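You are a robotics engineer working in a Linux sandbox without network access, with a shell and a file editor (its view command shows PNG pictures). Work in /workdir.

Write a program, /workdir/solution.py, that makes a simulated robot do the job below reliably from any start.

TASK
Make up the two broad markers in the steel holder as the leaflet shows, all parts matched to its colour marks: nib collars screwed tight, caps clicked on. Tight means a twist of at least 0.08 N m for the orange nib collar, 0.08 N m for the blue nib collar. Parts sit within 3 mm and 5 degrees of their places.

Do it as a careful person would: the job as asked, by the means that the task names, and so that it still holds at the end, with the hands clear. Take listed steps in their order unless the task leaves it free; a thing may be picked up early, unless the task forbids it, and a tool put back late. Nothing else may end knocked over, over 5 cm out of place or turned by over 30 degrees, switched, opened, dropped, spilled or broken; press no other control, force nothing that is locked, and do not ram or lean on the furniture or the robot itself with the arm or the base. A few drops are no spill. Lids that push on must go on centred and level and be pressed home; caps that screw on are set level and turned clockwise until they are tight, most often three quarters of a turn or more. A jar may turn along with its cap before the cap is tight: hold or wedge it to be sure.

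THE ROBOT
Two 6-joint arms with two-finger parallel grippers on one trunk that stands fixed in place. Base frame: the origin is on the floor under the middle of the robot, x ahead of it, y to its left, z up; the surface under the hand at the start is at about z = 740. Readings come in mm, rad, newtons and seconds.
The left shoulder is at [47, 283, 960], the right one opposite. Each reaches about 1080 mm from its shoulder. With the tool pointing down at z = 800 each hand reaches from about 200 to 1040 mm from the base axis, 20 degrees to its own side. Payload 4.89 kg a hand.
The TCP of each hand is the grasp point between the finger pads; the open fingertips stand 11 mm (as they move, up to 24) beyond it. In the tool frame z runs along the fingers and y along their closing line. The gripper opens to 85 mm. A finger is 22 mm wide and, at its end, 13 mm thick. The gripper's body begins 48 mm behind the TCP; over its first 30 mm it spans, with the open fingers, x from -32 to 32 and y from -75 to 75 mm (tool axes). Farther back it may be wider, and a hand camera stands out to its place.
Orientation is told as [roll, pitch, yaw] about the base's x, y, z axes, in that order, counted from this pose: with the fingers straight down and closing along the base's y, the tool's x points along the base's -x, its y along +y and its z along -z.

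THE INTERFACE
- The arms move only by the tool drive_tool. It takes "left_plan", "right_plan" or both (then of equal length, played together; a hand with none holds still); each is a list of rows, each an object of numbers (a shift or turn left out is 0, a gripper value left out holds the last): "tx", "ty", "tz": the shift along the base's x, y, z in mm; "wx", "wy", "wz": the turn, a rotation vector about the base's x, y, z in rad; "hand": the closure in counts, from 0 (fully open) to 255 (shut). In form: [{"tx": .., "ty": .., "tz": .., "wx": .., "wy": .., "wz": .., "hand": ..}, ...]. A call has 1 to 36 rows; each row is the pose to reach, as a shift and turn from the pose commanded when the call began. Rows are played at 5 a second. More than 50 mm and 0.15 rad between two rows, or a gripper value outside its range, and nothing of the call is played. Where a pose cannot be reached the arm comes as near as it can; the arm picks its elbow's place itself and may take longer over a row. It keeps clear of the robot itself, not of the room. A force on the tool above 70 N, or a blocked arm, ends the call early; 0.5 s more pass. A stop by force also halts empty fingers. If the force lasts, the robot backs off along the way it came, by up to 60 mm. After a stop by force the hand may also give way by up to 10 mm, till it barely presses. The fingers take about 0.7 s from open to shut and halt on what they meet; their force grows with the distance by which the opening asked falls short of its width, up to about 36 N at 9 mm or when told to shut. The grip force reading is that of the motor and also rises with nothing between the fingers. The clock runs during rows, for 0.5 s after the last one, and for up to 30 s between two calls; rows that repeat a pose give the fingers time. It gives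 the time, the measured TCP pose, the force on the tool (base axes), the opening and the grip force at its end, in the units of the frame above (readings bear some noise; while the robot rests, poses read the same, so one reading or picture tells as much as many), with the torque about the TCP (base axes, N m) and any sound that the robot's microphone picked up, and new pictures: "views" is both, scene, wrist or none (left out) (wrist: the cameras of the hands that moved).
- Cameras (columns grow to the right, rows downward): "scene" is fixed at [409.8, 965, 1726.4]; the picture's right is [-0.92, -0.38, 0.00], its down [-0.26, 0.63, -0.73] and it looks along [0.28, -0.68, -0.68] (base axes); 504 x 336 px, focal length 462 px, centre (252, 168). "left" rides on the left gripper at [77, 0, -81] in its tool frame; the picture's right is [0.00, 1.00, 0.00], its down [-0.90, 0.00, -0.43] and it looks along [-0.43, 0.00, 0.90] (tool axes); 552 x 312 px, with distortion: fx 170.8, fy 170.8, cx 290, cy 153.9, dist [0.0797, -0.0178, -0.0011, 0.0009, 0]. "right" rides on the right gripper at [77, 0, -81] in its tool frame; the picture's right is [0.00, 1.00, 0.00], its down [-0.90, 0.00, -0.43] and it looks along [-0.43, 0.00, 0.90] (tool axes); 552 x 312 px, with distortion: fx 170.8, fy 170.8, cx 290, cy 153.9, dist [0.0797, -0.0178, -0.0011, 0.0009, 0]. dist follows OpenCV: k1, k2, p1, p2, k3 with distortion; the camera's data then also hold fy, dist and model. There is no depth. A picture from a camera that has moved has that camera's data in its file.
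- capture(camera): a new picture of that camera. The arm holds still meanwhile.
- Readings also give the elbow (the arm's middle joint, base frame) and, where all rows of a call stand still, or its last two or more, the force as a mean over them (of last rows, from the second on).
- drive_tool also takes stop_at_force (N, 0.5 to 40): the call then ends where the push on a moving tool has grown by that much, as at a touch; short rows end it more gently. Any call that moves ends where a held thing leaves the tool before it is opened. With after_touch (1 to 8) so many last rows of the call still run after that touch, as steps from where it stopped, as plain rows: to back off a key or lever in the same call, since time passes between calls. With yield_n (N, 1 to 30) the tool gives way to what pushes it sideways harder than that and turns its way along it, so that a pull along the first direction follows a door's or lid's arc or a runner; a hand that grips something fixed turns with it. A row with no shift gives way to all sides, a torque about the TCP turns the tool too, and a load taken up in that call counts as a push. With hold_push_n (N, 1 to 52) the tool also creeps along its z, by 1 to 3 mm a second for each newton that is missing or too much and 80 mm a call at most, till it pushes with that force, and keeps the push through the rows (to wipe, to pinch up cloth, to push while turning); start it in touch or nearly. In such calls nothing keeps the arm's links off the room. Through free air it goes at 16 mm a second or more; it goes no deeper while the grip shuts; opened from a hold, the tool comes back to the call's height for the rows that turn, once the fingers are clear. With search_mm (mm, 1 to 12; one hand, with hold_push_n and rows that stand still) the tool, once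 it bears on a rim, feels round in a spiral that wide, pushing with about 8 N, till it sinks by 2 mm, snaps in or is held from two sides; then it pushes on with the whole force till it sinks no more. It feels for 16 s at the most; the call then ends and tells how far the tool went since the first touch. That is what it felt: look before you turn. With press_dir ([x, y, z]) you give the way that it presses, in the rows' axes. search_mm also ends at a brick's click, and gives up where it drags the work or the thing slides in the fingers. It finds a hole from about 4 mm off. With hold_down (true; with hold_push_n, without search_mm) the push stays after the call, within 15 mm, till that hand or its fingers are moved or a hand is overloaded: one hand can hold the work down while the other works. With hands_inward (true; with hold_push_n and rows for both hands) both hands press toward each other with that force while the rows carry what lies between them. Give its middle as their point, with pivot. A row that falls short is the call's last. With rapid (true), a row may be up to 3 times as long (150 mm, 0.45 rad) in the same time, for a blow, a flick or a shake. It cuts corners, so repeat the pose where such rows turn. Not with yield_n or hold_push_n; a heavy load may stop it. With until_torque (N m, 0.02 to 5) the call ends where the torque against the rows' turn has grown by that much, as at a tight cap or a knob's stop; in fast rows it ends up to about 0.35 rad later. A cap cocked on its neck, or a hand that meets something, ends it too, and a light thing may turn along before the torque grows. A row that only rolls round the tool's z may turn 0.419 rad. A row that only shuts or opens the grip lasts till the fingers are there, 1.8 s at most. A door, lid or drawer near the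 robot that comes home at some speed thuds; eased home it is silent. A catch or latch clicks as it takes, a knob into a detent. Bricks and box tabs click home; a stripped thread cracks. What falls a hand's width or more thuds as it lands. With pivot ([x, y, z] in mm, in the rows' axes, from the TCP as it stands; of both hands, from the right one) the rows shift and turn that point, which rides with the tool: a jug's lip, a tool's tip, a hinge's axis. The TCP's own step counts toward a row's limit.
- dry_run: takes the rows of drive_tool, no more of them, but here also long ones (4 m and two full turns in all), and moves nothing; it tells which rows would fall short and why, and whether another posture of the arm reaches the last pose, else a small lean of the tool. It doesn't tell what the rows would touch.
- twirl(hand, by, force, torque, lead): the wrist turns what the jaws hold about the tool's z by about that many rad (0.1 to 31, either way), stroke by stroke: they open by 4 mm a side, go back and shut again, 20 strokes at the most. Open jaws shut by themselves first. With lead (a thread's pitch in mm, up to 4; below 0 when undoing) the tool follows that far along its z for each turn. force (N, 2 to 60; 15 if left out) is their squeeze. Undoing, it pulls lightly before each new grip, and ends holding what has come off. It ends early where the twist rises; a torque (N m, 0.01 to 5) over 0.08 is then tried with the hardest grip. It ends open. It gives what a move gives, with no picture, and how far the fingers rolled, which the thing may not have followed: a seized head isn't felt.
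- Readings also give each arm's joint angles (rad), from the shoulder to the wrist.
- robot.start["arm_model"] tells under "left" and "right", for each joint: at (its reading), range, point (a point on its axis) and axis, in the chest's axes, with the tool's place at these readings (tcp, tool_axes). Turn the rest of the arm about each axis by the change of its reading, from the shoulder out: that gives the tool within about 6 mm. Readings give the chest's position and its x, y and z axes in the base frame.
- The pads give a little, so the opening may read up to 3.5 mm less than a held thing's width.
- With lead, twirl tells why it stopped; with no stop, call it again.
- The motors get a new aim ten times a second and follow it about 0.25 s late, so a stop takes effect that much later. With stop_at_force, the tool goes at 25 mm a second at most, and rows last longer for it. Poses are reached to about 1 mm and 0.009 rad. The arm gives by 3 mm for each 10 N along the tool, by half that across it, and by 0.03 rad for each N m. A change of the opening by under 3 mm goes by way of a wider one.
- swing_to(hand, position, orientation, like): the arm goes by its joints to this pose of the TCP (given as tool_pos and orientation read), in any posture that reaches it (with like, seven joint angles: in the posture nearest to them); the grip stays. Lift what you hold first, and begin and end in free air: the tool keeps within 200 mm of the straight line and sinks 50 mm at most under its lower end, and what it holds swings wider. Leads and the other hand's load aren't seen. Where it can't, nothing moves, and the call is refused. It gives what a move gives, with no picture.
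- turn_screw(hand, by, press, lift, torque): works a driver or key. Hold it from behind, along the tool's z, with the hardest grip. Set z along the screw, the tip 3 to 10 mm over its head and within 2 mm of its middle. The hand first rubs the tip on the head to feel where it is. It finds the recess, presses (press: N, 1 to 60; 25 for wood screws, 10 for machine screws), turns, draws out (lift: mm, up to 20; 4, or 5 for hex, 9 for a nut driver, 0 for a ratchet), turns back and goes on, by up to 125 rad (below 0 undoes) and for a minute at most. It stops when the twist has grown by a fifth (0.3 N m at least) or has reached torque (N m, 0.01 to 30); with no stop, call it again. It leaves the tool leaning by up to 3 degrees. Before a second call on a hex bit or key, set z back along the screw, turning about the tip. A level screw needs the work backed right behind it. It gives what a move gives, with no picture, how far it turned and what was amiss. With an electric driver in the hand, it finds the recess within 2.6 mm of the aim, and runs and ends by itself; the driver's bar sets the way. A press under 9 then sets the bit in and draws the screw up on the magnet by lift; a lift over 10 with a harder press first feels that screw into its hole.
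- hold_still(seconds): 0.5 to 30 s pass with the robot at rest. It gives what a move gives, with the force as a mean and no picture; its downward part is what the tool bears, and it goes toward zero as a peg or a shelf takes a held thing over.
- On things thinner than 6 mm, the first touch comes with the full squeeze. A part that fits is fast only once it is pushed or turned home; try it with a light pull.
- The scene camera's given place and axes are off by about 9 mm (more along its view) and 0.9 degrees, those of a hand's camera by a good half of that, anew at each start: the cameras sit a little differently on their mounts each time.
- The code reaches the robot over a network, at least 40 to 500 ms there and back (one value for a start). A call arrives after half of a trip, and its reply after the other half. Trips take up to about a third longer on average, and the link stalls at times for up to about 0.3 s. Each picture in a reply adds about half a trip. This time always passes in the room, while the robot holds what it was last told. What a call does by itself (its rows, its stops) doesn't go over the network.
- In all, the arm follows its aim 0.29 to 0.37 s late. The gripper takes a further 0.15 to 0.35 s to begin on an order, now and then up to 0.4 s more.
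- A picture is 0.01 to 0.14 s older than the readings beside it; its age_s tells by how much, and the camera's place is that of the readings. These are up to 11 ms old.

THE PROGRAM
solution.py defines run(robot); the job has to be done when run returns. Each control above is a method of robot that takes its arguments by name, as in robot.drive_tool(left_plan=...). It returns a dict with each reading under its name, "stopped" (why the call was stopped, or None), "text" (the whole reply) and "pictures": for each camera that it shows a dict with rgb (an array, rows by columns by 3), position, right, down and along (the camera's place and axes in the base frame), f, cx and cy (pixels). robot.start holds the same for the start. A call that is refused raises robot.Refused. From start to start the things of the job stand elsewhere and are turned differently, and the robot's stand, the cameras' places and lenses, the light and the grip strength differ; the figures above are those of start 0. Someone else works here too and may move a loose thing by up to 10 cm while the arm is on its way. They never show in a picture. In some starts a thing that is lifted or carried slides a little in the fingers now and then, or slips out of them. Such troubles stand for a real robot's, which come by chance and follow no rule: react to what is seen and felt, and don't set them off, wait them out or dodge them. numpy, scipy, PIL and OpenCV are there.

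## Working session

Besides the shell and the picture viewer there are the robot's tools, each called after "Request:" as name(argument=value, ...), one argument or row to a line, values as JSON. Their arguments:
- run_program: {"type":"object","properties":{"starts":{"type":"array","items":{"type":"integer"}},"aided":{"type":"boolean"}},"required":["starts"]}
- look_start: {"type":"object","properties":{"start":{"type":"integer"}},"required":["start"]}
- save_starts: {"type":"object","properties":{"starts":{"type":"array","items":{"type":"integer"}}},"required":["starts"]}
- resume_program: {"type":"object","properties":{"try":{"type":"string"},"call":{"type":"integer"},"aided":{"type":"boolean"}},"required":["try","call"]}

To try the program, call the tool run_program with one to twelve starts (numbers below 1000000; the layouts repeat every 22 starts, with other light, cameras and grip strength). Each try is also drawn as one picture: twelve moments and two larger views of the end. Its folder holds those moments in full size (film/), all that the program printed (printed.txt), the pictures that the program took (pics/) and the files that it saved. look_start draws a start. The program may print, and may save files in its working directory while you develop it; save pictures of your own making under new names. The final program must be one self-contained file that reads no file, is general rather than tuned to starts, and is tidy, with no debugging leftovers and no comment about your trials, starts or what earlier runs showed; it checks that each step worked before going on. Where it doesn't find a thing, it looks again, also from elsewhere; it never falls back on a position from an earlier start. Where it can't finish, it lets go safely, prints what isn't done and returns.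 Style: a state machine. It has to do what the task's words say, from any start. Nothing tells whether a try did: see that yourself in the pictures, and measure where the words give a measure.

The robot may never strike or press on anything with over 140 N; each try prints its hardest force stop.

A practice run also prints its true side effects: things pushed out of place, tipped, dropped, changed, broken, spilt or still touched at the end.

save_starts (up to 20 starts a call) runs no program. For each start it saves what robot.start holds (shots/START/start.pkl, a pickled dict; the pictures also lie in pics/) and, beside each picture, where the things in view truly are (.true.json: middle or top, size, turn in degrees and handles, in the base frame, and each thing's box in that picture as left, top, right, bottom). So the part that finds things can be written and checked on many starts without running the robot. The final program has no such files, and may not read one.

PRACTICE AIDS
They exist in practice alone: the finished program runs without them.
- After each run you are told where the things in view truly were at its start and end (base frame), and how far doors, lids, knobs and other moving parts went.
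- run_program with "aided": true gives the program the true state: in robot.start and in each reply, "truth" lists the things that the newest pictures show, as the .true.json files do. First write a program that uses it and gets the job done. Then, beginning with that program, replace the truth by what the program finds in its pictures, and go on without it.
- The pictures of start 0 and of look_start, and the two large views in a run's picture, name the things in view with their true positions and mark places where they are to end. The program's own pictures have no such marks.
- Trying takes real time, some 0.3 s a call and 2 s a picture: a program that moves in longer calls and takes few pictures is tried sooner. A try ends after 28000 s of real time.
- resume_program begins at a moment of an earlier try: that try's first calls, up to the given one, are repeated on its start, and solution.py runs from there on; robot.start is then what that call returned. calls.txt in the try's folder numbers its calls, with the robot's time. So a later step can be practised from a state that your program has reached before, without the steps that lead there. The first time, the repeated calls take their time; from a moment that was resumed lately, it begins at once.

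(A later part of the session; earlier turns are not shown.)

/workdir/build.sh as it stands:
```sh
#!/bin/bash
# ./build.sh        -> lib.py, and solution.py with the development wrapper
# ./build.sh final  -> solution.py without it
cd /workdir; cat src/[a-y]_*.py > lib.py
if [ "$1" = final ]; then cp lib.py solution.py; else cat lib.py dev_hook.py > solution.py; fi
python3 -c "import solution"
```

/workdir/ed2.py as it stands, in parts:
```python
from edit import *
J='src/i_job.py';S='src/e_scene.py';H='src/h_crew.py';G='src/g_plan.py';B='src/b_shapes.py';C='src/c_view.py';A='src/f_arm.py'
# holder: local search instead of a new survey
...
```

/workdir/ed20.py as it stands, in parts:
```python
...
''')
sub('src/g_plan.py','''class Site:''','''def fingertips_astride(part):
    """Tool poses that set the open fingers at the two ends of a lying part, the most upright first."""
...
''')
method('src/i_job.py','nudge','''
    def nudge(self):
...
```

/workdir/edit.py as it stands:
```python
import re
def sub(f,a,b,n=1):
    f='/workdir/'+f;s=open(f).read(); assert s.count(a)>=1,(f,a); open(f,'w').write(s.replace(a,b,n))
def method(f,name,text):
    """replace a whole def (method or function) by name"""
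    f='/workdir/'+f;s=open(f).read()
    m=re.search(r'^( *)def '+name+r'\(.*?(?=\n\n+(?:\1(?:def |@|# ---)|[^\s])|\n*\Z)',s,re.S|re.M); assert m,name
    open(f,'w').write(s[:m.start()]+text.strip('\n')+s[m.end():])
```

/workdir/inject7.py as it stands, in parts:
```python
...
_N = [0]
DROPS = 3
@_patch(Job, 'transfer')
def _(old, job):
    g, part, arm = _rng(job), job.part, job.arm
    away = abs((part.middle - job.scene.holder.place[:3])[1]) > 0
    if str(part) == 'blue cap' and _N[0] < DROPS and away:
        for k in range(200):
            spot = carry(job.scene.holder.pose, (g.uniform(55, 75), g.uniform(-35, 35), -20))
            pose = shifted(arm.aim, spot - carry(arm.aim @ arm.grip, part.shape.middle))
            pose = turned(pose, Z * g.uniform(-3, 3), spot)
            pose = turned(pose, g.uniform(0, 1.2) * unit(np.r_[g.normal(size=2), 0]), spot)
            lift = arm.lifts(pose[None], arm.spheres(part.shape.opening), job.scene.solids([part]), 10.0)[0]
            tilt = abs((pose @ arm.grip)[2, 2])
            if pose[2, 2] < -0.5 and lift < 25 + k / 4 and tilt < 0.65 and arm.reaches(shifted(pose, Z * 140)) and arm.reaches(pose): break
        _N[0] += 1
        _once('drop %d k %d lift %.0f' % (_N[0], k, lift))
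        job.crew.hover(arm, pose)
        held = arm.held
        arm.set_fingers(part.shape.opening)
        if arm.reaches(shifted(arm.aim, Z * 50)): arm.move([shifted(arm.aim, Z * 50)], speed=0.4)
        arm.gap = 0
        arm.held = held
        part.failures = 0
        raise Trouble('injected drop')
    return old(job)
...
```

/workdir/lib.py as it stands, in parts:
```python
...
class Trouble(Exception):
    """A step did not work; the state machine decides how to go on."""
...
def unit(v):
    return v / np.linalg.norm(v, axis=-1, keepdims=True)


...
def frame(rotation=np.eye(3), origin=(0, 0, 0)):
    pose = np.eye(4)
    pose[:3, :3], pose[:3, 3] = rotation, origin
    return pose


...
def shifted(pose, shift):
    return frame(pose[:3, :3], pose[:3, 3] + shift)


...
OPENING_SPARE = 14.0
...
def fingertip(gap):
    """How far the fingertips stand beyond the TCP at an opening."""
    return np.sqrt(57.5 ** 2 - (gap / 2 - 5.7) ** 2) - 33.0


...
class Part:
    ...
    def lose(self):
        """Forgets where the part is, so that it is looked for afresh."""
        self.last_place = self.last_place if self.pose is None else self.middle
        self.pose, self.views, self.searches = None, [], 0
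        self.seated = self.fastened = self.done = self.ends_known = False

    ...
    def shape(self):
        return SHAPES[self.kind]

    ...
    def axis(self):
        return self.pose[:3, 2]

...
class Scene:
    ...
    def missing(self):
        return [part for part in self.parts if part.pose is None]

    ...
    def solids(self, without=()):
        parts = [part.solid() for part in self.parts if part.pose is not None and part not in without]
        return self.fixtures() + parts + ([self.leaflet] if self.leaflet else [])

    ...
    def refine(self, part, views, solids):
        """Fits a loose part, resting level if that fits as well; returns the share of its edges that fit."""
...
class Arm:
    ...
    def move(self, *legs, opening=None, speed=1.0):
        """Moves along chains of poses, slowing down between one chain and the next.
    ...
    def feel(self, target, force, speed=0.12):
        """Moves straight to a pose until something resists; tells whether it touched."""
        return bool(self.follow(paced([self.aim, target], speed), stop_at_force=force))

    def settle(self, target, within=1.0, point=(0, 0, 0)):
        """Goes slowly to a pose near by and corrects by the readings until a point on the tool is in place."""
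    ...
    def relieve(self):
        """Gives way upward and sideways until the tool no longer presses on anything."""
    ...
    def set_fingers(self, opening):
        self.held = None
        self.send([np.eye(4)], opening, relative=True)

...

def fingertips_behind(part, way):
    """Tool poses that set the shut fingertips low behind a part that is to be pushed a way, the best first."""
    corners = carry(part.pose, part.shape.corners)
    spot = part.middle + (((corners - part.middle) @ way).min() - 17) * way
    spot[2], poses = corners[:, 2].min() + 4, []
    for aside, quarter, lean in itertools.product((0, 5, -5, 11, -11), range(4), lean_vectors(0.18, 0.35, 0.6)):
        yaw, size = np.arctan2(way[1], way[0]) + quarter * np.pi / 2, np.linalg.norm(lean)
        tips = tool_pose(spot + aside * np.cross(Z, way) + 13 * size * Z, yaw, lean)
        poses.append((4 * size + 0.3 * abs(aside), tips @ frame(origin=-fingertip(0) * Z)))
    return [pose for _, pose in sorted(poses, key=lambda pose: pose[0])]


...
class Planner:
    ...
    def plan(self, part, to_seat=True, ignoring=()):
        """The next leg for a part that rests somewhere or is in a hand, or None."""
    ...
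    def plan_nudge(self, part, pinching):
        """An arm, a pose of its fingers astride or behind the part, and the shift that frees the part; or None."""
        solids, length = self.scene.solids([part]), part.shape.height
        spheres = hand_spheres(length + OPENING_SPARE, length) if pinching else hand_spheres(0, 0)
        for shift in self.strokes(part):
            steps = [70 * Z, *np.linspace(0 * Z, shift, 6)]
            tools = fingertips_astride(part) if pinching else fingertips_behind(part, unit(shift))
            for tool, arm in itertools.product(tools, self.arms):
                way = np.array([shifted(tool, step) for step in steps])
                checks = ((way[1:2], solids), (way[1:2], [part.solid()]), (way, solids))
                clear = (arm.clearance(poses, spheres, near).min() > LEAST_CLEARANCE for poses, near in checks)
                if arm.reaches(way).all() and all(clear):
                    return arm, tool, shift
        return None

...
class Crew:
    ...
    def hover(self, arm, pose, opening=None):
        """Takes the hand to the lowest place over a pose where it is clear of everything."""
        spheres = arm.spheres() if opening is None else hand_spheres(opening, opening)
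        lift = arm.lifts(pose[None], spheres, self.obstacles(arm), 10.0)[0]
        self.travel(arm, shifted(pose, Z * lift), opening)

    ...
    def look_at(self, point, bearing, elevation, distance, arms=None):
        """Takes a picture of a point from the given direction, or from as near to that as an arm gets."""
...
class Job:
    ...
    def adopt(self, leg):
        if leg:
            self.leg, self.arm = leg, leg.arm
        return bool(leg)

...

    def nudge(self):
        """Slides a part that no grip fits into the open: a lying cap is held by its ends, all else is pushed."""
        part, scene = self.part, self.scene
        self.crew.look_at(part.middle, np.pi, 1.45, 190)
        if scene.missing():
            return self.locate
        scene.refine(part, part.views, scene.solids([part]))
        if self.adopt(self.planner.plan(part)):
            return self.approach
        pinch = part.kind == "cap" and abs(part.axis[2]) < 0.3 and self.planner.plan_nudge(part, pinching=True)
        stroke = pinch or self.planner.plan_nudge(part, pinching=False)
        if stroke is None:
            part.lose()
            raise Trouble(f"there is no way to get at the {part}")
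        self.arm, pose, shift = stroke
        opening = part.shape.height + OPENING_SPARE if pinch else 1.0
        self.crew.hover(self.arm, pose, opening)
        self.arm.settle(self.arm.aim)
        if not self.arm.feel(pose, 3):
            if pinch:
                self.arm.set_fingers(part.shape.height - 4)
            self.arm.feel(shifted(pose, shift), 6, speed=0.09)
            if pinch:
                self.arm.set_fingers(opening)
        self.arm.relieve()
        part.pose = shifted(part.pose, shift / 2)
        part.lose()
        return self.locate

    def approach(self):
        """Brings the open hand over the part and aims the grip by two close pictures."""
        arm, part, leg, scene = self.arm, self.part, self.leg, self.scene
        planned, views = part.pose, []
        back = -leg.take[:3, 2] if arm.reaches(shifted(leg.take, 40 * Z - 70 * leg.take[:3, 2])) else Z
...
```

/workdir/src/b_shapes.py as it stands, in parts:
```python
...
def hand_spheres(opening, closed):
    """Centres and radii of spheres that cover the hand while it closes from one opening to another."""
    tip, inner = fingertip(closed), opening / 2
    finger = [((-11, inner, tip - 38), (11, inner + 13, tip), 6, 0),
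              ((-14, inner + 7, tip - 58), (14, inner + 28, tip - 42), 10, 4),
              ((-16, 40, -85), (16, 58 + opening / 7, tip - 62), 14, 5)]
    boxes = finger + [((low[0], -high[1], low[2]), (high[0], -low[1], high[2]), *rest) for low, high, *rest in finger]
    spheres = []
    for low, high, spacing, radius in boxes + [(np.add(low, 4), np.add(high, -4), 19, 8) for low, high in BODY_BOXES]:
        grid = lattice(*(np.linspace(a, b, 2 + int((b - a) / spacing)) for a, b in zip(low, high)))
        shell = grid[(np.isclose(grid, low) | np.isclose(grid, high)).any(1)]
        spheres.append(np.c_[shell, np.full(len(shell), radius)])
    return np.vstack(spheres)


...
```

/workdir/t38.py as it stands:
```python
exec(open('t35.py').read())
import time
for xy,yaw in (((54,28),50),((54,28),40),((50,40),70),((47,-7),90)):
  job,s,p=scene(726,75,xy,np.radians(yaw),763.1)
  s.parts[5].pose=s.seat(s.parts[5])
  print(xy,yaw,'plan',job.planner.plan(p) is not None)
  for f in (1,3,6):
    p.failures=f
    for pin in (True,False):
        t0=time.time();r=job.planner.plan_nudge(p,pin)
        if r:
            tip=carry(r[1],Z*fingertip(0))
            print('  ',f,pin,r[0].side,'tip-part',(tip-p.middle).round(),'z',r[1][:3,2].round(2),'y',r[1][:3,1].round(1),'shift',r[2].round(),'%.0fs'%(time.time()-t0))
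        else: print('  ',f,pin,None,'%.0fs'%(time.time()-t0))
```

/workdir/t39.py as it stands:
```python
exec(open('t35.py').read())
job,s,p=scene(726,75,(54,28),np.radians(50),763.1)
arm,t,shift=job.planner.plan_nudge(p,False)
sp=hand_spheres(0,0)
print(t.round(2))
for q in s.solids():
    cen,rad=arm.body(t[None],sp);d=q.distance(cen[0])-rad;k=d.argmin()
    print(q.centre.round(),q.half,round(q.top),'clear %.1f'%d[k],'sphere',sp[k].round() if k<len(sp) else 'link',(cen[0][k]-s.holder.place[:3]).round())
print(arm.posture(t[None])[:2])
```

```bash
cd /workdir && for r in 035_start165 035_start166 035_start171; do echo "== $r"; cat runs/$r/printed.txt | tail -12; grep -n -A16 "NUDGE" runs/$r/log.txt | grep -v "presence\|best_fit" | cut -c1-210 | head -70; done
```

```text
== 035_start165
transfer: injected drop
transfer: injected drop
transfer: injected drop
both markers are made up
clock 1216 calls 367 pics 90 cpu 161
652:[843s cpu 93] NUDGE blue cap
653-    #267 drive l 17  [814.3  76.  846.2] f [ 0.6 -0.8 -0.8] gap 44.0  
654-    #268 drive l 15  [806.   82.1 850.3] f [-0.4 -0.8  0.2] gap 44.0  
655-    #269 drive l 1 {'views': 'wrist'} [806.   82.1 850.3] f [-0.1  0.7  0. ] gap 44.0  pic 70
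656-      .refine blue cap 0.94 [799.5  42.  763. ]
657-      .adopt none
658-      .plan_nudge none
659-      .plan_nudge left tool [802.2  -1.2 778.5] z [-0.13, 0.13, -0.98] shift [  1.3 130.    0. ]
660-    #270 drive l 7  [805.7  82.1 901.1] f [-0.5  0.1  0.1] gap 44.0  
661-    #271 drive l 13  [800.6   0.1 861.8] f [ 0.3  0.5 -0.2] gap 0.0  
662-    #272 drive l 1  [801.6  -1.7 861.9] f [-0.5  0.5  0. ] gap 0.0  
663-    #273 drive l 18 {'stop_a': 3} [801.7  -2.2 778.1] f [-0.2 -0.5  0.4] gap 0.0  
664-    #274 drive l 35 {'stop_a': 6} [803.6 124.1 778.5] f [0.2 0.2 0.1] gap 0.0  
665-    #275 drive l 2 {'stop_a': 6} [803.5 128.1 777.9] f [ 0.4 -0.1  0.7] gap 0.0  
666-      = aim-pose [0. 0. 0.]
667-[902s cpu 113] LOCATE blue cap
668-    #276 drive l 13  [803.5 129.4 892.8] f [ 0.5 -0.1 -0.1] gap 0.0  
--
791:[1011s cpu 130] NUDGE blue cap
792-    #307 drive l 10  [804.    4.6 853.3] f [0.2 0.5 0.2] gap 44.7  
793-    #308 drive l 1 {'views': 'wrist'} [804.    4.6 853.2] f [-0.4  0.2  0.3] gap 44.7  pic 79
794-      .refine blue cap 0.75 [778.3  -1.2 766.8]
795-      .adopt none
796-      .plan_nudge left tool [795.4  36.3 779.6] z [-0.24, -0.24, -0.94] shift [  -1.3 -130.     0. ]
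797-    #309 drive l 18  [800.6  21.5 875.9] f [ 0.3  0.1 -0.4] gap 0.0  
798-    #310 drive l 20  [795.8  37.2 822.9] f [ 0.   0.8 -0.6] gap 0.0  
799-    #311 drive l 10 {'stop_a': 3} [795.6  37.2 779. ] f [ 0.1  0.1 -0.6] gap 0.0  
800-    #312 drive l 35 {'stop_a': 6} [794.8 -89.7 778.7] f [ 0.1 -0.7 -0.1] gap 0.0  
801-    #313 drive l 2 {'stop_a': 6} [794.3 -93.6 778.6] f [-0.1 -0.6  0.3] gap 0.0  
802-      = aim-pose [0. 0. 0.]
803-[1067s cpu 149] LOCATE blue cap
804-    #314 drive l 13  [794.8 -93.7 894.7] f [ 0.   0.2 -0.6] gap 0.0  
805-    #315 drive l 18  [768.2 -77.6 895.1] f [ 0.3  0.2 -0.1] gap 0.0  
806-    #316 drive l 15  [750.2 -66.5 928.9] f [-0.4 -0.3  0. ] gap 0.0  
807-    #317 drive l 1 {'views': 'wrist'} [750.2 -66.5 928.8] f [-0.5  0.1 -0.1] gap 0.0  pic 80
== 035_start166
transfer: the left arm finds no free way
transfer: the left arm finds no free way
transfer: injected drop
both markers are made up
clock 908 calls 296 pics 75 cpu 86
== 035_start171
the orange barrel has slid in the fingers
transfer: injected drop
transfer: injected drop
transfer: injected drop
the blue cap has slid in the fingers
lower: the blue cap stopped 26 mm too high
both markers are made up
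clock 1348 calls 419 pics 98 cpu 166
671:[847s cpu 80] NUDGE blue cap
672-    #275 drive l 17  [840.6 203.8 852.1] f [-0.2  0.   0. ] gap 44.0  
673-    #276 drive l 15  [836.  208.9 851. ] f [-0.2  0.1 -0.5] gap 44.0  
674-    #277 drive l 1 {'views': 'wrist'} [836.  208.9 851. ] f [-0.3 -0.6  0.8] gap 44.0  pic 70
675-      .refine blue cap 0.89 [828.7 169.9 763.1]
676-      .adopt none
677-      .plan_nudge none
678-      .plan_nudge left tool [842.3 210.2 779.7] z [-0.34, 0.0, -0.94] shift [ -0.6 -70.    0. ]
679-    #278 drive l 17  [839.4 209.9 888.3] f [-0.4  0.   0.1] gap 0.0  
680-    #279 drive l 15  [841.4 210.6 812.4] f [ 0.3 -0.9  0.3] gap 0.0  
681-    #280 drive l 1  [842.5 210.3 810.7] f [-0.9 -0.7 -0.8] gap 0.0  
682-    #281 drive l 8 {'stop_a': 3} [842.4 210.1 779.8] f [ 0.2 -0.1  0.1] gap 0.0  
683-    #282 drive l 20 {'stop_a': 6} [841.8 189.1 779.3] f [-0.3 -0.3  0.4] gap 0.0 stopped in row 8 (left hand): touch 
684-      = aim-pose [0. 0. 0.]
685-[906s cpu 106] LOCATE blue cap
686-    #283 drive l 13  [842.  189.3 894.8] f [-0.4  0.8  0.4] gap 0.0  
687-    #284 drive l 17  [813.2 124.3 944.1] f [0.4 0.5 0.3] gap 0.0  
--
742:[948s cpu 120] NUDGE blue cap
743-    #297 drive l 18  [854.5 193.5 850.8] f [ 0.2 -0.6  0.1] gap 0.0  
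744-    #298 drive l 8  [844.1 193.9 850.7] f [-0.1  0.3  0. ] gap 0.0  
745-    #299 drive l 1 {'views': 'wrist'} [844.1 194.  850.6] f [-1.1  0.1  0.1] gap 0.0  pic 75
746-      .refine blue cap 0.92 [836.9 153.9 763.1]
747-      .adopt none
748-      .plan_nudge none
749-      .plan_nudge left tool [851.9 115.9 778.6] z [-0.18, 0.0, -0.98] shift [  0.8 100.    0. ]
750-    #300 drive l 5  [844.4 193.7 883.1] f [-0.2 -0.4  0.5] gap 0.0  
751-    #301 drive l 13  [851.6 116.2 813.9] f [-0.2  0.2 -0.7] gap 0.0  
752-    #302 drive l 8 {'stop_a': 3} [851.5 116.6 778.7] f [ 0.2 -0.2  0. ] gap 0.0  
753-    #303 drive l 28 {'stop_a': 6} [853.1 217.  778.8] f [ 0.6  0.7 -0.5] gap 0.0  
754-      = aim-pose [0. 0. 0.]
755-[1004s cpu 143] LOCATE blue cap
756-    #304 drive l 13  [852.8 216.5 892.6] f [-0.2  0.9  0.1] gap 0.0  
757-    #305 drive l 18  [808.8 203.9 929.1] f [0.4 0.2 0. ] gap 0.0  
758-    #306 drive l 1 {'views': 'wrist'} [808.8 203.9 928.9] f [0.4 0.5 0.2] gap 0.0  pic 76
```

```bash
cd /workdir && ./build.sh final && python3 t39.py && cat > ed40.py <<'E'
from edit import *
sub('src/b_shapes.py','((-16, 40, -85), (16, 58 + opening / 7, tip - 62), 14, 5)]','((-14, 40, -85), (14, 70, -54), 14, 5),\n              ((-9, 58, -54), (9, 64, -39), 9, 5)]')
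E
cp -r src tmp/src_033 && python3 ed40.py && ./build.sh && sed -n 30,48p src/b_shapes.py && python3 t39.py; cp tmp/sol_033.py solution.py
```

```text
[[ -0.   -0.9  -0.3 793.3]
 [ -1.    0.    0.   62.7]
 [  0.    0.3  -0.9 779.7]
 [  0.    0.    0.    1. ]]
[726.  75. 784.] (3000, 3000) 740 clear 12.5 sphere [-11. -13.  24.   0.] [ 71.  -1. -32.]
[766.  75. 784.] (130, 230) 748 clear 4.5 sphere [-11. -13.  24.   0.] [ 71.  -1. -32.]
[726.  75. 784.] (39, 82) 757 clear 8.9 sphere [-11.  13.  24.   0.] [ 47.  -1. -23.]
[726.  75. 784.] (31, 74) 784 clear 15.8 sphere [-11.  13.  24.   0.] [ 47.  -1. -23.]
[841.  75. 784.] (17, 60) 774 clear 8.8 sphere [-14. -28. -18.   4.] [100.   2.   3.]
[726. 115. 801.] [15.6 15.6] 846 clear 18.5 sphere [-16.  58. -38.   5.] [26.  4. 51.]
[726.  35. 801.] [15.6 15.6] 846 clear 5.2 sphere [ 16.  58. -38.   5.] [ 26. -28.  51.]
[726. 115. 808.] [6.3 6.3] 855 clear 33.3 sphere [-16.  58. -38.   5.] [26.  4. 51.]
[726.  35. 808.] [6.3 6.3] 855 clear 17.0 sphere [ 16.  58. -38.   5.] [ 26. -28.  51.]
[726. 115. 863.] [14.7 14.7] 890 clear 24.9 sphere [-16.  58. -38.   5.] [26.  4. 51.]
[726.  35. 863.] [14.7 14.7] 890 clear 8.6 sphere [ 16.  58. -38.   5.] [ 26. -28.  51.]
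[726. 115. 879.] [14.7 14.7] 897 clear 24.9 sphere [-16.  58. -38.   5.] [26.  4. 51.]
[780. 103. 763.] [18.3 14.7] 778 clear 6.5 sphere [-11.   9.  19.   0.] [ 53.  -1. -19.]
[1089.   75.  740.] (97.0, 212.0) 1007 clear 136.3 sphere [-16. -58. -38.   5.] [135.   4.  11.]
(array([22.4]), array([-1.8]))
    mirrored = [((low[0], -high[1], low[2]), (high[0], -low[1], high[2])) for low, high in one_side]
    return one_side + mirrored + [((-32, -40, -90), (32, 40, -60))]


BODY_BOXES = [((-32, -40, -80), (32, 40, -48)), ((-66, -42, -150), (42, 42, -80)), ((42, -24, -125), (100, 24, -66))]


@functools.lru_cache(16)
def hand_spheres(opening, closed):
    """Centres and radii of spheres that cover the hand while it closes from one opening to another."""
    tip, inner = fingertip(closed), opening / 2
    finger = [((-11, inner, tip - 38), (11, inner + 13, tip), 6, 0),
              ((-14, inner + 7, tip - 58), (14, inner + 28, tip - 42), 10, 4),
              ((-14, 40, -85), (14, 70, -54), 14, 5),
              ((-9, 58, -54), (9, 64, -39), 9, 5)]
    boxes = finger + [((low[0], -high[1], low[2]), (high[0], -low[1], high[2]), *rest) for low, high, *rest in finger]
    spheres = []
    for low, high, spacing, radius in boxes + [(np.add(low, 4), np.add(high, -4), 19, 8) for low, high in BODY_BOXES]:
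        grid = lattice(*(np.linspace(a, b, 2 + int((b - a) / spacing)) for a, b in zip(low, high)))
[[ -0.   -0.9  -0.3 799.3]
 [ -1.    0.    0.   62.7]
 [  0.    0.3  -0.9 779.7]
 [  0.    0.    0.    1. ]]
[726.  75. 784.] (3000, 3000) 740 clear 12.5 sphere [-11. -13.  24.   0.] [ 77.  -1. -32.]
[766.  75. 784.] (130, 230) 748 clear 4.5 sphere [-11. -13.  24.   0.] [ 77.  -1. -32.]
[726.  75. 784.] (39, 82) 757 clear 14.5 sphere [-11.  13.  24.   0.] [ 53.  -1. -23.]
[726.  75. 784.] (31, 74) 784 clear 21.8 sphere [-11.  13.  24.   0.] [ 53.  -1. -23.]
[841.  75. 784.] (17, 60) 774 clear 8.8 sphere [-14. -28. -18.   4.] [106.   2.   3.]
[726. 115. 801.] [15.6 15.6] 846 clear 21.7 sphere [-14.  70. -54.   5.] [26.  2. 70.]
[726.  35. 801.] [15.6 15.6] 846 clear 6.7 sphere [  9.  64. -39.   5.] [ 27. -21.  54.]
[726. 115. 808.] [6.3 6.3] 855 clear 35.1 sphere [-14.  70. -54.   5.] [26.  2. 70.]
[726.  35. 808.] [6.3 6.3] 855 clear 18.2 sphere [ 14.  70. -54.   5.] [ 26. -26.  70.]
[726. 115. 863.] [14.7 14.7] 890 clear 26.7 sphere [-14.  70. -54.   5.] [26.  2. 70.]
[726.  35. 863.] [14.7 14.7] 890 clear 9.8 sphere [ 14.  70. -54.   5.] [ 26. -26.  70.]
[726. 115. 879.] [14.7 14.7] 897 clear 26.7 sphere [-14.  70. -54.   5.] [26.  2. 70.]
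[780. 103. 763.] [18.3 14.7] 778 clear 6.4 sphere [-11.  13.  24.   0.] [ 53.  -1. -23.]
[1089.   75.  740.] (97.0, 212.0) 1007 clear 122.1 sphere [-14. -70. -54.   5.] [158.   2.  22.]
(array([16.8]), array([-1.8]))
```

```bash
cd /workdir && cat > ed41.py <<'E'
from edit import *
sub('src/b_shapes.py','''((-14, 40, -85), (14, 70, -54), 14, 5),
              ((-9, 58, -54), (9, 64, -39), 9, 5)]''','''((-16, 40, -85), (16, 64, -39), 14, 5),
              ((-12, 64, -68), (12, 70, -54), 14, 5)]''')
sub('src/g_plan.py','''def fingertips_behind(part, way):
    """Tool poses that set the shut fingertips low behind a part that is to be pushed a way, the best first."""
''','''def fingertips_behind(part, way, random):
    """Tool poses that set the shut fingertips low behind a part that is to be pushed a way, the best first.

    The more often the part has been tried, the more the order is shuffled."""
''')
sub('src/g_plan.py','''        poses.append((4 * size + 0.3 * abs(aside), tips @ frame(origin=-fingertip(0) * Z)))
''','''        cost = 4 * size + 0.3 * abs(aside) + random.exponential(2 * max(part.failures - 1, 0))
        poses.append((cost, tips @ frame(origin=-fingertip(0) * Z)))
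''')
sub('src/g_plan.py','fingertips_behind(part, unit(shift))','fingertips_behind(part, unit(shift), self.scene.random)')
method('src/i_job.py','nudge','''
    def nudge(self):
        """Slides a part that no grip fits into the open: a lying cap is held by its ends, all else is pushed."""
        part, scene = self.part, self.scene
        self.crew.look_at(part.middle, np.pi, 1.45, 190)
        if scene.missing():
            return self.locate
        scene.refine(part, part.views, scene.solids([part]))
        if self.adopt(self.planner.plan(part)):
            return self.approach
        pinch = part.kind == "cap" and abs(part.axis[2]) < 0.3 and self.planner.plan_nudge(part, pinching=True)
        stroke = pinch or self.planner.plan_nudge(part, pinching=False)
        if stroke is None:
            part.lose()
            raise Trouble(f"there is no way to get at the {part}")
        arm, pose, shift = stroke
        self.arm, opening = arm, part.shape.height + OPENING_SPARE if pinch else 1.0
        self.crew.hover(arm, pose, opening)
        arm.settle(arm.aim)
        if arm.feel(pose, 3):
            arm.relieve()
            arm.move([shifted(arm.aim, 2 * Z)], speed=0.1)
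        if arm.pose[2, 3] - pose[2, 3] < part.shape.width / 3:  # low enough to take the part along
            if pinch:
                arm.set_fingers(part.shape.height - 4)
            arm.feel(shifted(arm.aim, shift), 6, speed=0.09)
            if pinch:
                arm.set_fingers(opening)
        arm.relieve()
        part.pose = shifted(part.pose, shift / 2)
        part.lose()
        return self.locate
''')
E
python3 ed41.py && ./build.sh && awk 'length>120' lib.py; python3 t38.py; cp tmp/sol_033.py solution.py; nproc
```

```text
(54, 28) 50 plan False
   1 True None 6s
   1 False left tip-part [ 11. -40.  -6.] z [-0.3  0.  -0.9] y [-0.9  0.   0.3] shift [  0. 130.   0.] 7s
   3 True None 5s
   3 False left tip-part [ 0. 41. -6.] z [-0.3  0.  -0.9] y [-0. -1.  0.] shift [  -0. -130.    0.] 2s
   6 True None 5s
   6 False left tip-part [ 11. -40.  -6.] z [-0.2  0.2 -0.9] y [-0.  -1.  -0.2] shift [  0. 130.   0.] 0s
(54, 28) 40 plan False
   1 True None 6s
   1 False left tip-part [ 11. -40.  -6.] z [-0.3  0.  -0.9] y [-0.9  0.   0.3] shift [  0. 130.   0.] 11s
   3 True None 7s
   3 False left tip-part [ 0. 40. -6.] z [-0.3  0.  -0.9] y [-0. -1.  0.] shift [  -0. -130.    0.] 2s
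   6 True None 6s
   6 False left tip-part [ 11. -40.  -6.] z [-0.2  0.2 -0.9] y [-0.  -1.  -0.2] shift [  0. 130.   0.] 2s
(50, 40) 70 plan False
   1 True None 5s
   1 False left tip-part [ 11. -39.  -6.] z [-0.2  0.2 -0.9] y [-0.  -1.  -0.2] shift [  0. 100.   0.] 5s
   3 True None 4s
   3 False left tip-part [ 11. -39.  -6.] z [-0.2  0.2 -0.9] y [-0.  -1.  -0.2] shift [  0. 100.   0.] 8s
   6 True None 4s
   6 False left tip-part [ 11. -39.  -6.] z [-0.2  0.2 -0.9] y [-0.  -1.  -0.2] shift [  0. 100.   0.] 3s
(47, -7) 90 plan False
   1 True None 5s
   1 False left tip-part [  0. -35.  -6.] z [-0.3  0.  -0.9] y [-0. -1.  0.] shift [ 0. 40.  0.] 10s
   3 True None 7s
   3 False left tip-part [  0. -35.  -6.] z [-0.3  0.  -0.9] y [-0. -1.  0.] shift [  0. 100.   0.] 2s
   6 True None 6s
   6 False left tip-part [  0. -35.  -6.] z [-0.3  0.  -0.9] y [-0. -1.  0.] shift [ 0. 70.  0.] 9s
2
```

```bash
cd /workdir && (timeout 560 python3 ideal.py 0 20 > tmp/id_a.txt 2>&1 & timeout 560 python3 ideal.py 20 40 > tmp/id_b.txt 2>&1; wait); cut -c1-200 tmp/id_a.txt tmp/id_b.txt
```

```text
0 ok 33s rows 1382 obar:0 bbar:8r bbar:3 ocar:1 bcar:1 ocol:10r ocol:4 bcol:2 ocap:0 bcap:1 
1 ok 28s rows 1334 obar:3 bbar:0 ocar:1 bcar:1 ocol:2 bcol:2 ocap:0 bcap:0 
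2 ok 25s rows 1219 obar:0 bbar:1 ocar:1 bcar:1 ocol:3 bcol:2 ocap:1 bcap:1 
3 ok 25s rows 1305 obar:0 bbar:3 ocar:1 bcar:1 ocol:2 bcol:2 ocap:3 bcap:3 
4 ok 24s rows 1181 obar:3 bbar:1 ocar:1 bcar:1 ocol:2 bcol:2 ocap:1 bcap:0 
5 ok 25s rows 1433 obar:0 bbar:3 ocar:1 bcar:1 ocol:4 bcol:2 ocap:4 bcap:3 
6 ok 26s rows 1366 obar:1 bbar:3 ocar:1 bcar:1 ocol:2 bcol:2 ocap:4 bcap:0 
7 ok 25s rows 1374 obar:1 bbar:0 ocar:1 bcar:1 ocol:5 bcol:9 ocap:1 bcap:1 
8 ok 29s rows 1497 obar:1 bbar:0 ocar:1 bcar:1 ocol:2 bcol:2 ocap:3 bcap:9r bcap:3 
/workdir/lib.py:1094: UserWarning: Gimbal lock detected. Setting third angle to zero since it is not possible to uniquely determine all angles.
  reply = self.read(self.robot.drive_tool(**{self.side + "_plan": rows}, **options))
9 ok 29s rows 1459 obar:11r obar:3 bbar:0 ocar:1 bcar:1 ocol:8 bcol:7 ocap:4 bcap:0 
10 ok 28s rows 1238 obar:3 bbar:8r bbar:3 ocar:1 bcar:1 ocol:2 bcol:2 ocap:1 bcap:1 
11 ok 24s rows 1141 obar:0 bbar:2 ocar:1 bcar:1 ocol:2 bcol:2 ocap:0 bcap:1 
12 ok 25s rows 1407 obar:0 bbar:1 ocar:1 bcar:1 ocol:2 bcol:10r bcol:4 ocap:0 bcap:1 
13 ok 19s rows 1298 obar:0 bbar:1 ocar:1 bcar:1 ocol:3 bcol:4 ocap:0 bcap:3 
14 ok 20s rows 1238 obar:0 bbar:0 ocar:1 bcar:1 ocol:2 bcol:4 ocap:0 bcap:1 
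15 ok 22s rows 1191 obar:3 bbar:0 ocar:1 bcar:1 ocol:2 bcol:2 ocap:0 bcap:1 
16 ok 28s rows 1401 obar:3 bbar:0 ocar:1 bcar:1 ocol:6 bcol:2 ocap:1 bcap:1 
17 ok 24s rows 1152 obar:0 bbar:3 ocar:1 bcar:1 ocol:2 bcol:2 ocap:1 bcap:0 
18 ok 31s rows 1328 obar:3 bbar:9r bbar:3 ocar:1 bcar:1 ocol:2 bcol:2 ocap:1 bcap:0 
19 ok 27s rows 1452 obar:3 bbar:4 ocar:1 bcar:1 ocol:4 bcol:2 ocap:1 bcap:0 
20 ok 28s rows 1266 obar:0 bbar:1 ocar:1 bcar:1 ocol:2 bcol:2 ocap:0 bcap:1 
21 ok 28s rows 1290 obar:0 bbar:1 ocar:1 bcar:1 ocol:11r ocol:4 bcol:2 ocap:0 bcap:0 
22 ok 30s rows 1354 obar:3 bbar:0 ocar:1 bcar:1 ocol:2 bcol:2 ocap:8r ocap:3 bcap:0 
23 ok 27s rows 1244 obar:0 bbar:0 ocar:1 bcar:1 ocol:5 bcol:2 ocap:0 bcap:0 
24 ok 36s rows 1425 obar:0 bbar:3 ocar:1 bcar:1 ocol:2 bcol:2 ocap:11r ocap:3 bcap:3 
25 ok 28s rows 1505 obar:8 bbar:0 ocar:1 bcar:1 ocol:2 bcol:7 ocap:3 bcap:3 
26 ok 24s rows 1299 obar:0 bbar:4 ocar:1 bcar:1 ocol:2 bcol:2 ocap:1 bcap:1 
27 ok 24s rows 1200 obar:0 bbar:0 ocar:1 bcar:1 ocol:2 bcol:2 ocap:7 bcap:0 
28 ok 23s rows 1328 obar:0 bbar:3 ocar:1 bcar:1 ocol:2 bcol:10r bcol:4 ocap:0 bcap:1 
29 ok 19s rows 1173 obar:0 bbar:1 ocar:1 bcar:1 ocol:2 bcol:2 ocap:0 bcap:0 
30 ok 24s rows 1329 obar:0 bbar:0 ocar:1 bcar:1 ocol:2 bcol:2 ocap:1 bcap:1 
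31 ok 23s rows 1255 obar:0 bbar:0 ocar:1 bcar:1 ocol:2 bcol:2 ocap:0 bcap:3 
32 ok 20s rows 1214 obar:4 bbar:0 ocar:1 bcar:1 ocol:2 bcol:3 ocap:1 bcap:1 
33 ok 22s rows 1394 obar:0 bbar:3 ocar:1 bcar:1 ocol:5 bcol:2 ocap:1 bcap:0 
34 ok 32s rows 1398 obar:8r obar:3 bbar:3 ocar:1 bcar:1 ocol:10r ocol:4 bcol:2 ocap:3 bcap:0 
35 ok 26s rows 1399 obar:0 bbar:1 ocar:1 bcar:1 ocol:2 bcol:2 ocap:0 bcap:3 
36 ok 25s rows 1227 obar:0 bbar:1 ocar:1 bcar:1 ocol:2 bcol:2 ocap:1 bcap:1 
37 ok 24s rows 1291 obar:0 bbar:0 ocar:1 bcar:1 ocol:2 bcol:2 ocap:0 bcap:3 
/workdir/lib.py:1094: UserWarning: Gimbal lock detected. Setting third angle to zero since it is not possible to uniquely determine all angles.
  reply = self.read(self.robot.drive_tool(**{self.side + "_plan": rows}, **options))
38 ok 33s rows 1462 obar:3 bbar:0 ocar:1 bcar:1 ocol:2 bcol:8 ocap:1 bcap:0 
39 ok 22s rows 1278 obar:0 bbar:0 ocar:1 bcar:1 ocol:4 bcol:2 ocap:1 bcap:1 
```

```bash
cd /workdir && sed 's/g.uniform(55, 75), g.uniform(-35, 35)/g.uniform(50, 66), g.uniform(-45, 45)/; s/DROPS = 3/DROPS = 4/' inject7.py > inject8.py && ./build.sh && cat inject8.py >> solution.py && python3 -c "import solution"
```

```text
(no output)
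```

Request:
run_program(
  starts=[166,163,164,167,168,169,170,172],
  aided=true,
)

```text
start 166: the program ran to its end; ended at 944 s after 287 calls; force stops 0; side effects: none; picture: runs/036_start166/film.png
truly, at the start (base frame, mm): orange marker barrel middle [766.0, 217.0, 793.0], turned 11.0 degrees; orange ink cartridge middle [841.0, 43.0, 798.0], turned -90.0 degrees; blue marker barrel middle [771.0, 282.0, 793.0], turned 17.0 degrees; blue ink cartridge middle [841.0, 107.0, 798.0], turned -90.0 degrees; orange nib collar middle [718.0, 394.0, 767.0], turned 23.0 degrees; orange broad marker cap middle [667.0, 52.0, 766.0], turned 87.0 degrees; blue nib collar middle [789.0, 37.0, 775.0], turned -178.0 degrees; blue broad marker cap middle [801.0, 115.0, 766.0], turned -87.0 degrees; steel marker holder middle [726.0, 75.0, 766.0], turned -90.0 degrees; marker project board middle [766.0, 75.0, 757.0], turned -90.0 degrees
truly, at the end (base frame, mm): orange marker barrel middle [726.0, 115.0, 801.0], turned 88.0 degrees; blue marker barrel middle [725.0, 35.0, 801.0], turned -1.0 degrees; orange nib collar middle [726.0, 115.0, 863.0], turned 16.0 degrees; orange broad marker cap middle [726.0, 115.0, 879.0], turned 98.0 degrees; blue nib collar middle [725.0, 35.0, 863.0], turned -179.0 degrees; blue broad marker cap middle [725.0, 35.0, 879.0], turned 116.0 degrees
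the blue barrel has slid in the fingers
transfer: the left arm finds no free way
transfer: the left arm finds no free way
transfer: injected drop
transfer: injected drop
both markers are made up
clock 944 calls 287 pics 75 cpu 102

start 163: the program ran to its end; ended at 1658 s after 448 calls; force stops 0; side effects: none; picture: runs/036_start163/film.png
truly, at the start (base frame, mm): orange marker barrel middle [647.0, -89.0, 793.0], turned -164.0 degrees; orange ink cartridge middle [841.0, -57.0, 798.0], turned -90.0 degrees; blue marker barrel middle [962.0, 78.0, 756.0], turned -171.0 degrees; blue ink cartridge middle [841.0, 7.0, 798.0], turned -90.0 degrees; orange nib collar middle [877.0, 272.0, 753.0], turned -154.0 degrees; orange broad marker cap middle [620.0, -149.0, 758.0], turned -161.0 degrees; blue nib collar middle [802.0, -303.0, 767.0], turned -150.0 degrees; blue broad marker cap middle [783.0, 299.0, 758.0], turned 135.0 degrees; steel marker holder middle [726.0, -25.0, 766.0], turned -90.0 degrees; marker project board middle [766.0, -25.0, 757.0], turned -90.0 degrees
truly, at the end (base frame, mm): orange marker barrel middle [726.0, 15.0, 801.0], turned -180.0 degrees; blue marker barrel middle [725.0, -65.0, 801.0], turned 88.0 degrees; orange nib collar middle [726.0, 15.0, 863.0], turned 108.0 degrees; orange broad marker cap middle [726.0, 15.0, 879.0], turned -126.0 degrees; blue nib collar middle [725.0, -65.0, 863.0], turned -155.0 degrees; blue broad marker cap middle [774.0, 12.0, 763.0], turned -173.0 degrees
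transfer: injected drop
transfer: injected drop
transfer: injected drop
not done: blue cap
clock 1658 calls 448 pics 101 cpu 419

start 164: the program ran to its end; ended at 1027 s after 318 calls; force stops 0; side effects: none; picture: runs/036_start164/film.png
truly, at the start (base frame, mm): orange marker barrel middle [654.0, 171.0, 793.0], turned -75.0 degrees; orange ink cartridge middle [841.0, -57.0, 798.0], turned -90.0 degrees; blue marker barrel middle [825.0, 267.0, 785.0], turned -175.0 degrees; blue ink cartridge middle [841.0, 7.0, 798.0], turned -90.0 degrees; orange nib collar middle [877.0, 6.0, 775.0], turned -174.0 degrees; orange broad marker cap middle [823.0, 60.0, 766.0], turned 78.0 degrees; blue nib collar middle [761.0, -313.0, 767.0], turned 112.0 degrees; blue broad marker cap middle [618.0, -6.0, 762.0], turned -128.0 degrees; steel marker holder middle [726.0, -25.0, 766.0], turned -90.0 degrees; marker project board middle [766.0, -25.0, 757.0], turned -90.0 degrees
truly, at the end (base frame, mm): orange marker barrel middle [726.0, 14.0, 801.0], turned -92.0 degrees; blue marker barrel middle [725.0, -65.0, 801.0], turned 88.0 degrees; orange nib collar middle [726.0, 14.0, 863.0], turned 179.0 degrees; orange broad marker cap middle [726.0, 14.0, 879.0], turned 128.0 degrees; blue nib collar middle [725.0, -65.0, 863.0], turned 120.0 degrees; blue broad marker cap middle [725.0, -65.0, 879.0], turned 14.0 degrees
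transfer: the right arm was stopped: out of reach
transfer: injected drop
the blue cap is no longer where it was
transfer: the right arm finds no free way
transfer: injected drop
both markers are made up
clock 1027 calls 318 pics 75 cpu 104

start 167: the program ran to its end; ended at 951 s after 303 calls; force stops 0; side effects: mk cap blue on the floor; picture: runs/036_start167/film.png
truly, at the start (base frame, mm): orange marker barrel middle [879.0, -283.0, 756.0], turned 179.0 degrees; orange ink cartridge middle [891.0, -7.0, 798.0], turned -90.0 degrees; blue marker barrel middle [715.0, 205.0, 793.0], turned -64.0 degrees; blue ink cartridge middle [891.0, 57.0, 798.0], turned -90.0 degrees; orange nib collar middle [917.0, 116.0, 775.0], turned -102.0 degrees; orange broad marker cap middle [973.0, -15.0, 758.0], turned 42.0 degrees; blue nib collar middle [866.0, -86.0, 775.0], turned -78.0 degrees; blue broad marker cap middle [915.0, 278.0, 755.0], turned 3.0 degrees; steel marker holder middle [776.0, 25.0, 766.0], turned -90.0 degrees
truly, at the end (base frame, mm): orange marker barrel middle [777.0, 65.0, 801.0], turned -91.0 degrees; blue marker barrel middle [776.0, -15.0, 801.0], turned 178.0 degrees; orange nib collar middle [777.0, 65.0, 863.0], turned -137.0 degrees; orange broad marker cap middle [777.0, 65.0, 879.0], turned 36.0 degrees; blue nib collar middle [776.0, -15.0, 863.0], turned -93.0 degrees; blue broad marker cap middle [476.0, 70.0, 15.0], turned 127.0 degrees
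transfer: injected drop
transfer: the left arm finds no free way
transfer: injected drop
the blue cap is nowhere to be seen
not done: blue cap
clock 951 calls 303 pics 77 cpu 89

start 168: the program ran to its end; ended at 1365 s after 426 calls; force stops 0; side effects: none; picture: runs/036_start168/film.png
truly, at the start (base frame, mm): orange marker barrel middle [610.0, -100.0, 785.0], turned -126.0 degrees; orange ink cartridge middle [841.0, -57.0, 798.0], turned -90.0 degrees; blue marker barrel middle [830.0, 82.0, 793.0], turned 76.0 degrees; blue ink cartridge middle [841.0, 7.0, 798.0], turned -90.0 degrees; orange nib collar middle [660.0, 182.0, 775.0], turned -92.0 degrees; orange broad marker cap middle [761.0, -178.0, 766.0], turned -74.0 degrees; blue nib collar middle [932.0, 48.0, 767.0], turned 77.0 degrees; blue broad marker cap middle [772.0, 114.0, 766.0], turned 113.0 degrees; steel marker holder middle [726.0, -25.0, 766.0], turned -90.0 degrees; marker project board middle [766.0, -25.0, 757.0], turned -90.0 degrees
truly, at the end (base frame, mm): orange marker barrel middle [726.0, 15.0, 801.0], turned -92.0 degrees; blue marker barrel middle [725.0, -65.0, 801.0], turned 0.0 degrees; orange nib collar middle [726.0, 15.0, 863.0], turned -91.0 degrees; orange broad marker cap middle [726.0, 15.0, 879.0], turned -81.0 degrees; blue nib collar middle [725.0, -65.0, 863.0], turned 92.0 degrees; blue broad marker cap middle [725.0, -65.0, 879.0], turned -142.0 degrees
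lower: the blue collar stopped 10 mm too high
lower: the blue collar stopped 10 mm too high
the blue collar is no longer where it was
transfer: injected drop
transfer: injected drop
transfer: injected drop
transfer: injected drop
both markers are made up
clock 1365 calls 426 pics 96 cpu 124

start 169: the program ran to its end; ended at 1161 s after 349 calls; force stops 0; side effects: none; picture: runs/036_start169/film.png
truly, at the start (base frame, mm): orange marker barrel middle [798.0, 38.0, 793.0], turned -109.0 degrees; orange ink cartridge middle [841.0, 43.0, 798.0], turned -90.0 degrees; blue marker barrel middle [675.0, 248.0, 793.0], turned -108.0 degrees; blue ink cartridge middle [841.0, 107.0, 798.0], turned -90.0 degrees; orange nib collar middle [609.0, 122.0, 767.0], turned 103.0 degrees; orange broad marker cap middle [795.0, -37.0, 766.0], turned -80.0 degrees; blue nib collar middle [724.0, -60.0, 775.0], turned -28.0 degrees; blue broad marker cap middle [725.0, 366.0, 758.0], turned 70.0 degrees; steel marker holder middle [726.0, 75.0, 766.0], turned -90.0 degrees
truly, at the end (base frame, mm): orange marker barrel middle [726.0, 115.0, 801.0], turned -92.0 degrees; blue marker barrel middle [725.0, 34.0, 801.0], turned 179.0 degrees; orange nib collar middle [726.0, 115.0, 863.0], turned 118.0 degrees; orange broad marker cap middle [726.0, 115.0, 879.0], turned -81.0 degrees; blue nib collar middle [725.0, 34.0, 863.0], turned 2.0 degrees; blue broad marker cap middle [725.0, 34.0, 879.0], turned -77.0 degrees
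transfer: injected drop
transfer: injected drop
transfer: injected drop
transfer: the left arm finds no free way
both markers are made up
clock 1161 calls 349 pics 89 cpu 134

start 170: the program ran to its end; ended at 1576 s after 395 calls; force stops 0; side effects: none; picture: runs/036_start170/film.png
truly, at the start (base frame, mm): orange marker barrel middle [655.0, -197.0, 793.0], turned -2.0 degrees; orange ink cartridge middle [841.0, -7.0, 798.0], turned -90.0 degrees; blue marker barrel middle [942.0, 49.0, 756.0], turned 128.0 degrees; blue ink cartridge middle [841.0, 57.0, 798.0], turned -90.0 degrees; orange nib collar middle [723.0, 237.0, 775.0], turned 5.0 degrees; orange broad marker cap middle [653.0, 174.0, 766.0], turned 121.0 degrees; blue nib collar middle [612.0, 111.0, 767.0], turned 7.0 degrees; blue broad marker cap middle [852.0, 114.0, 766.0], turned 149.0 degrees; steel marker holder middle [726.0, 25.0, 766.0], turned -90.0 degrees
truly, at the end (base frame, mm): orange marker barrel middle [727.0, 64.0, 801.0], turned 89.0 degrees; blue marker barrel middle [725.0, -16.0, 801.0], turned -1.0 degrees; orange nib collar middle [727.0, 64.0, 863.0], turned 14.0 degrees; orange broad marker cap middle [727.0, 64.0, 879.0], turned 131.0 degrees; blue nib collar middle [725.0, -16.0, 863.0], turned 15.0 degrees; blue broad marker cap middle [725.0, -16.0, 879.0], turned -15.0 degrees
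transfer: the right arm was stopped: stopped in row 9 (right hand): the force on the tool changed by as much as was asked; the commanded pose now lies on the row's line, as far along as the tool got
the orange barrel has slid in the fingers
transfer: injected drop
transfer: the left arm was stopped: out of reach
transfer: injected drop
transfer: the blue cap left the fingers
both markers are made up
clock 1576 calls 395 pics 84 cpu 113

start 172: the program ran to its end; ended at 1420 s after 418 calls; force stops 0; side effects: none; picture: runs/036_start172/film.png
truly, at the start (base frame, mm): orange marker barrel middle [892.0, 101.0, 793.0], turned -54.0 degrees; orange ink cartridge middle [841.0, 43.0, 798.0], turned -90.0 degrees; blue marker barrel middle [752.0, 197.0, 793.0], turned -107.0 degrees; blue ink cartridge middle [841.0, 107.0, 798.0], turned -90.0 degrees; orange nib collar middle [652.0, -21.0, 775.0], turned -1.0 degrees; orange broad marker cap middle [850.0, -15.0, 766.0], turned 178.0 degrees; blue nib collar middle [747.0, -151.0, 775.0], turned 95.0 degrees; blue broad marker cap middle [676.0, 304.0, 766.0], turned 64.0 degrees; steel marker holder middle [726.0, 75.0, 766.0], turned -90.0 degrees; marker project board middle [766.0, 75.0, 757.0], turned -90.0 degrees
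truly, at the end (base frame, mm): orange marker barrel middle [726.0, 114.0, 801.0], turned -92.0 degrees; blue marker barrel middle [725.0, 34.0, 801.0], turned 89.0 degrees; orange nib collar middle [726.0, 114.0, 863.0], turned 37.0 degrees; orange broad marker cap middle [726.0, 114.0, 879.0], turned 89.0 degrees; blue nib collar middle [725.0, 34.0, 863.0], turned 77.0 degrees; blue broad marker cap middle [725.0, 34.0, 879.0], turned -131.0 degrees
the orange collar is no longer where it was
transfer: the left arm finds no free way
transfer: injected drop
transfer: injected drop
transfer: injected drop
both markers are made up
clock 1420 calls 418 pics 104 cpu 257
```

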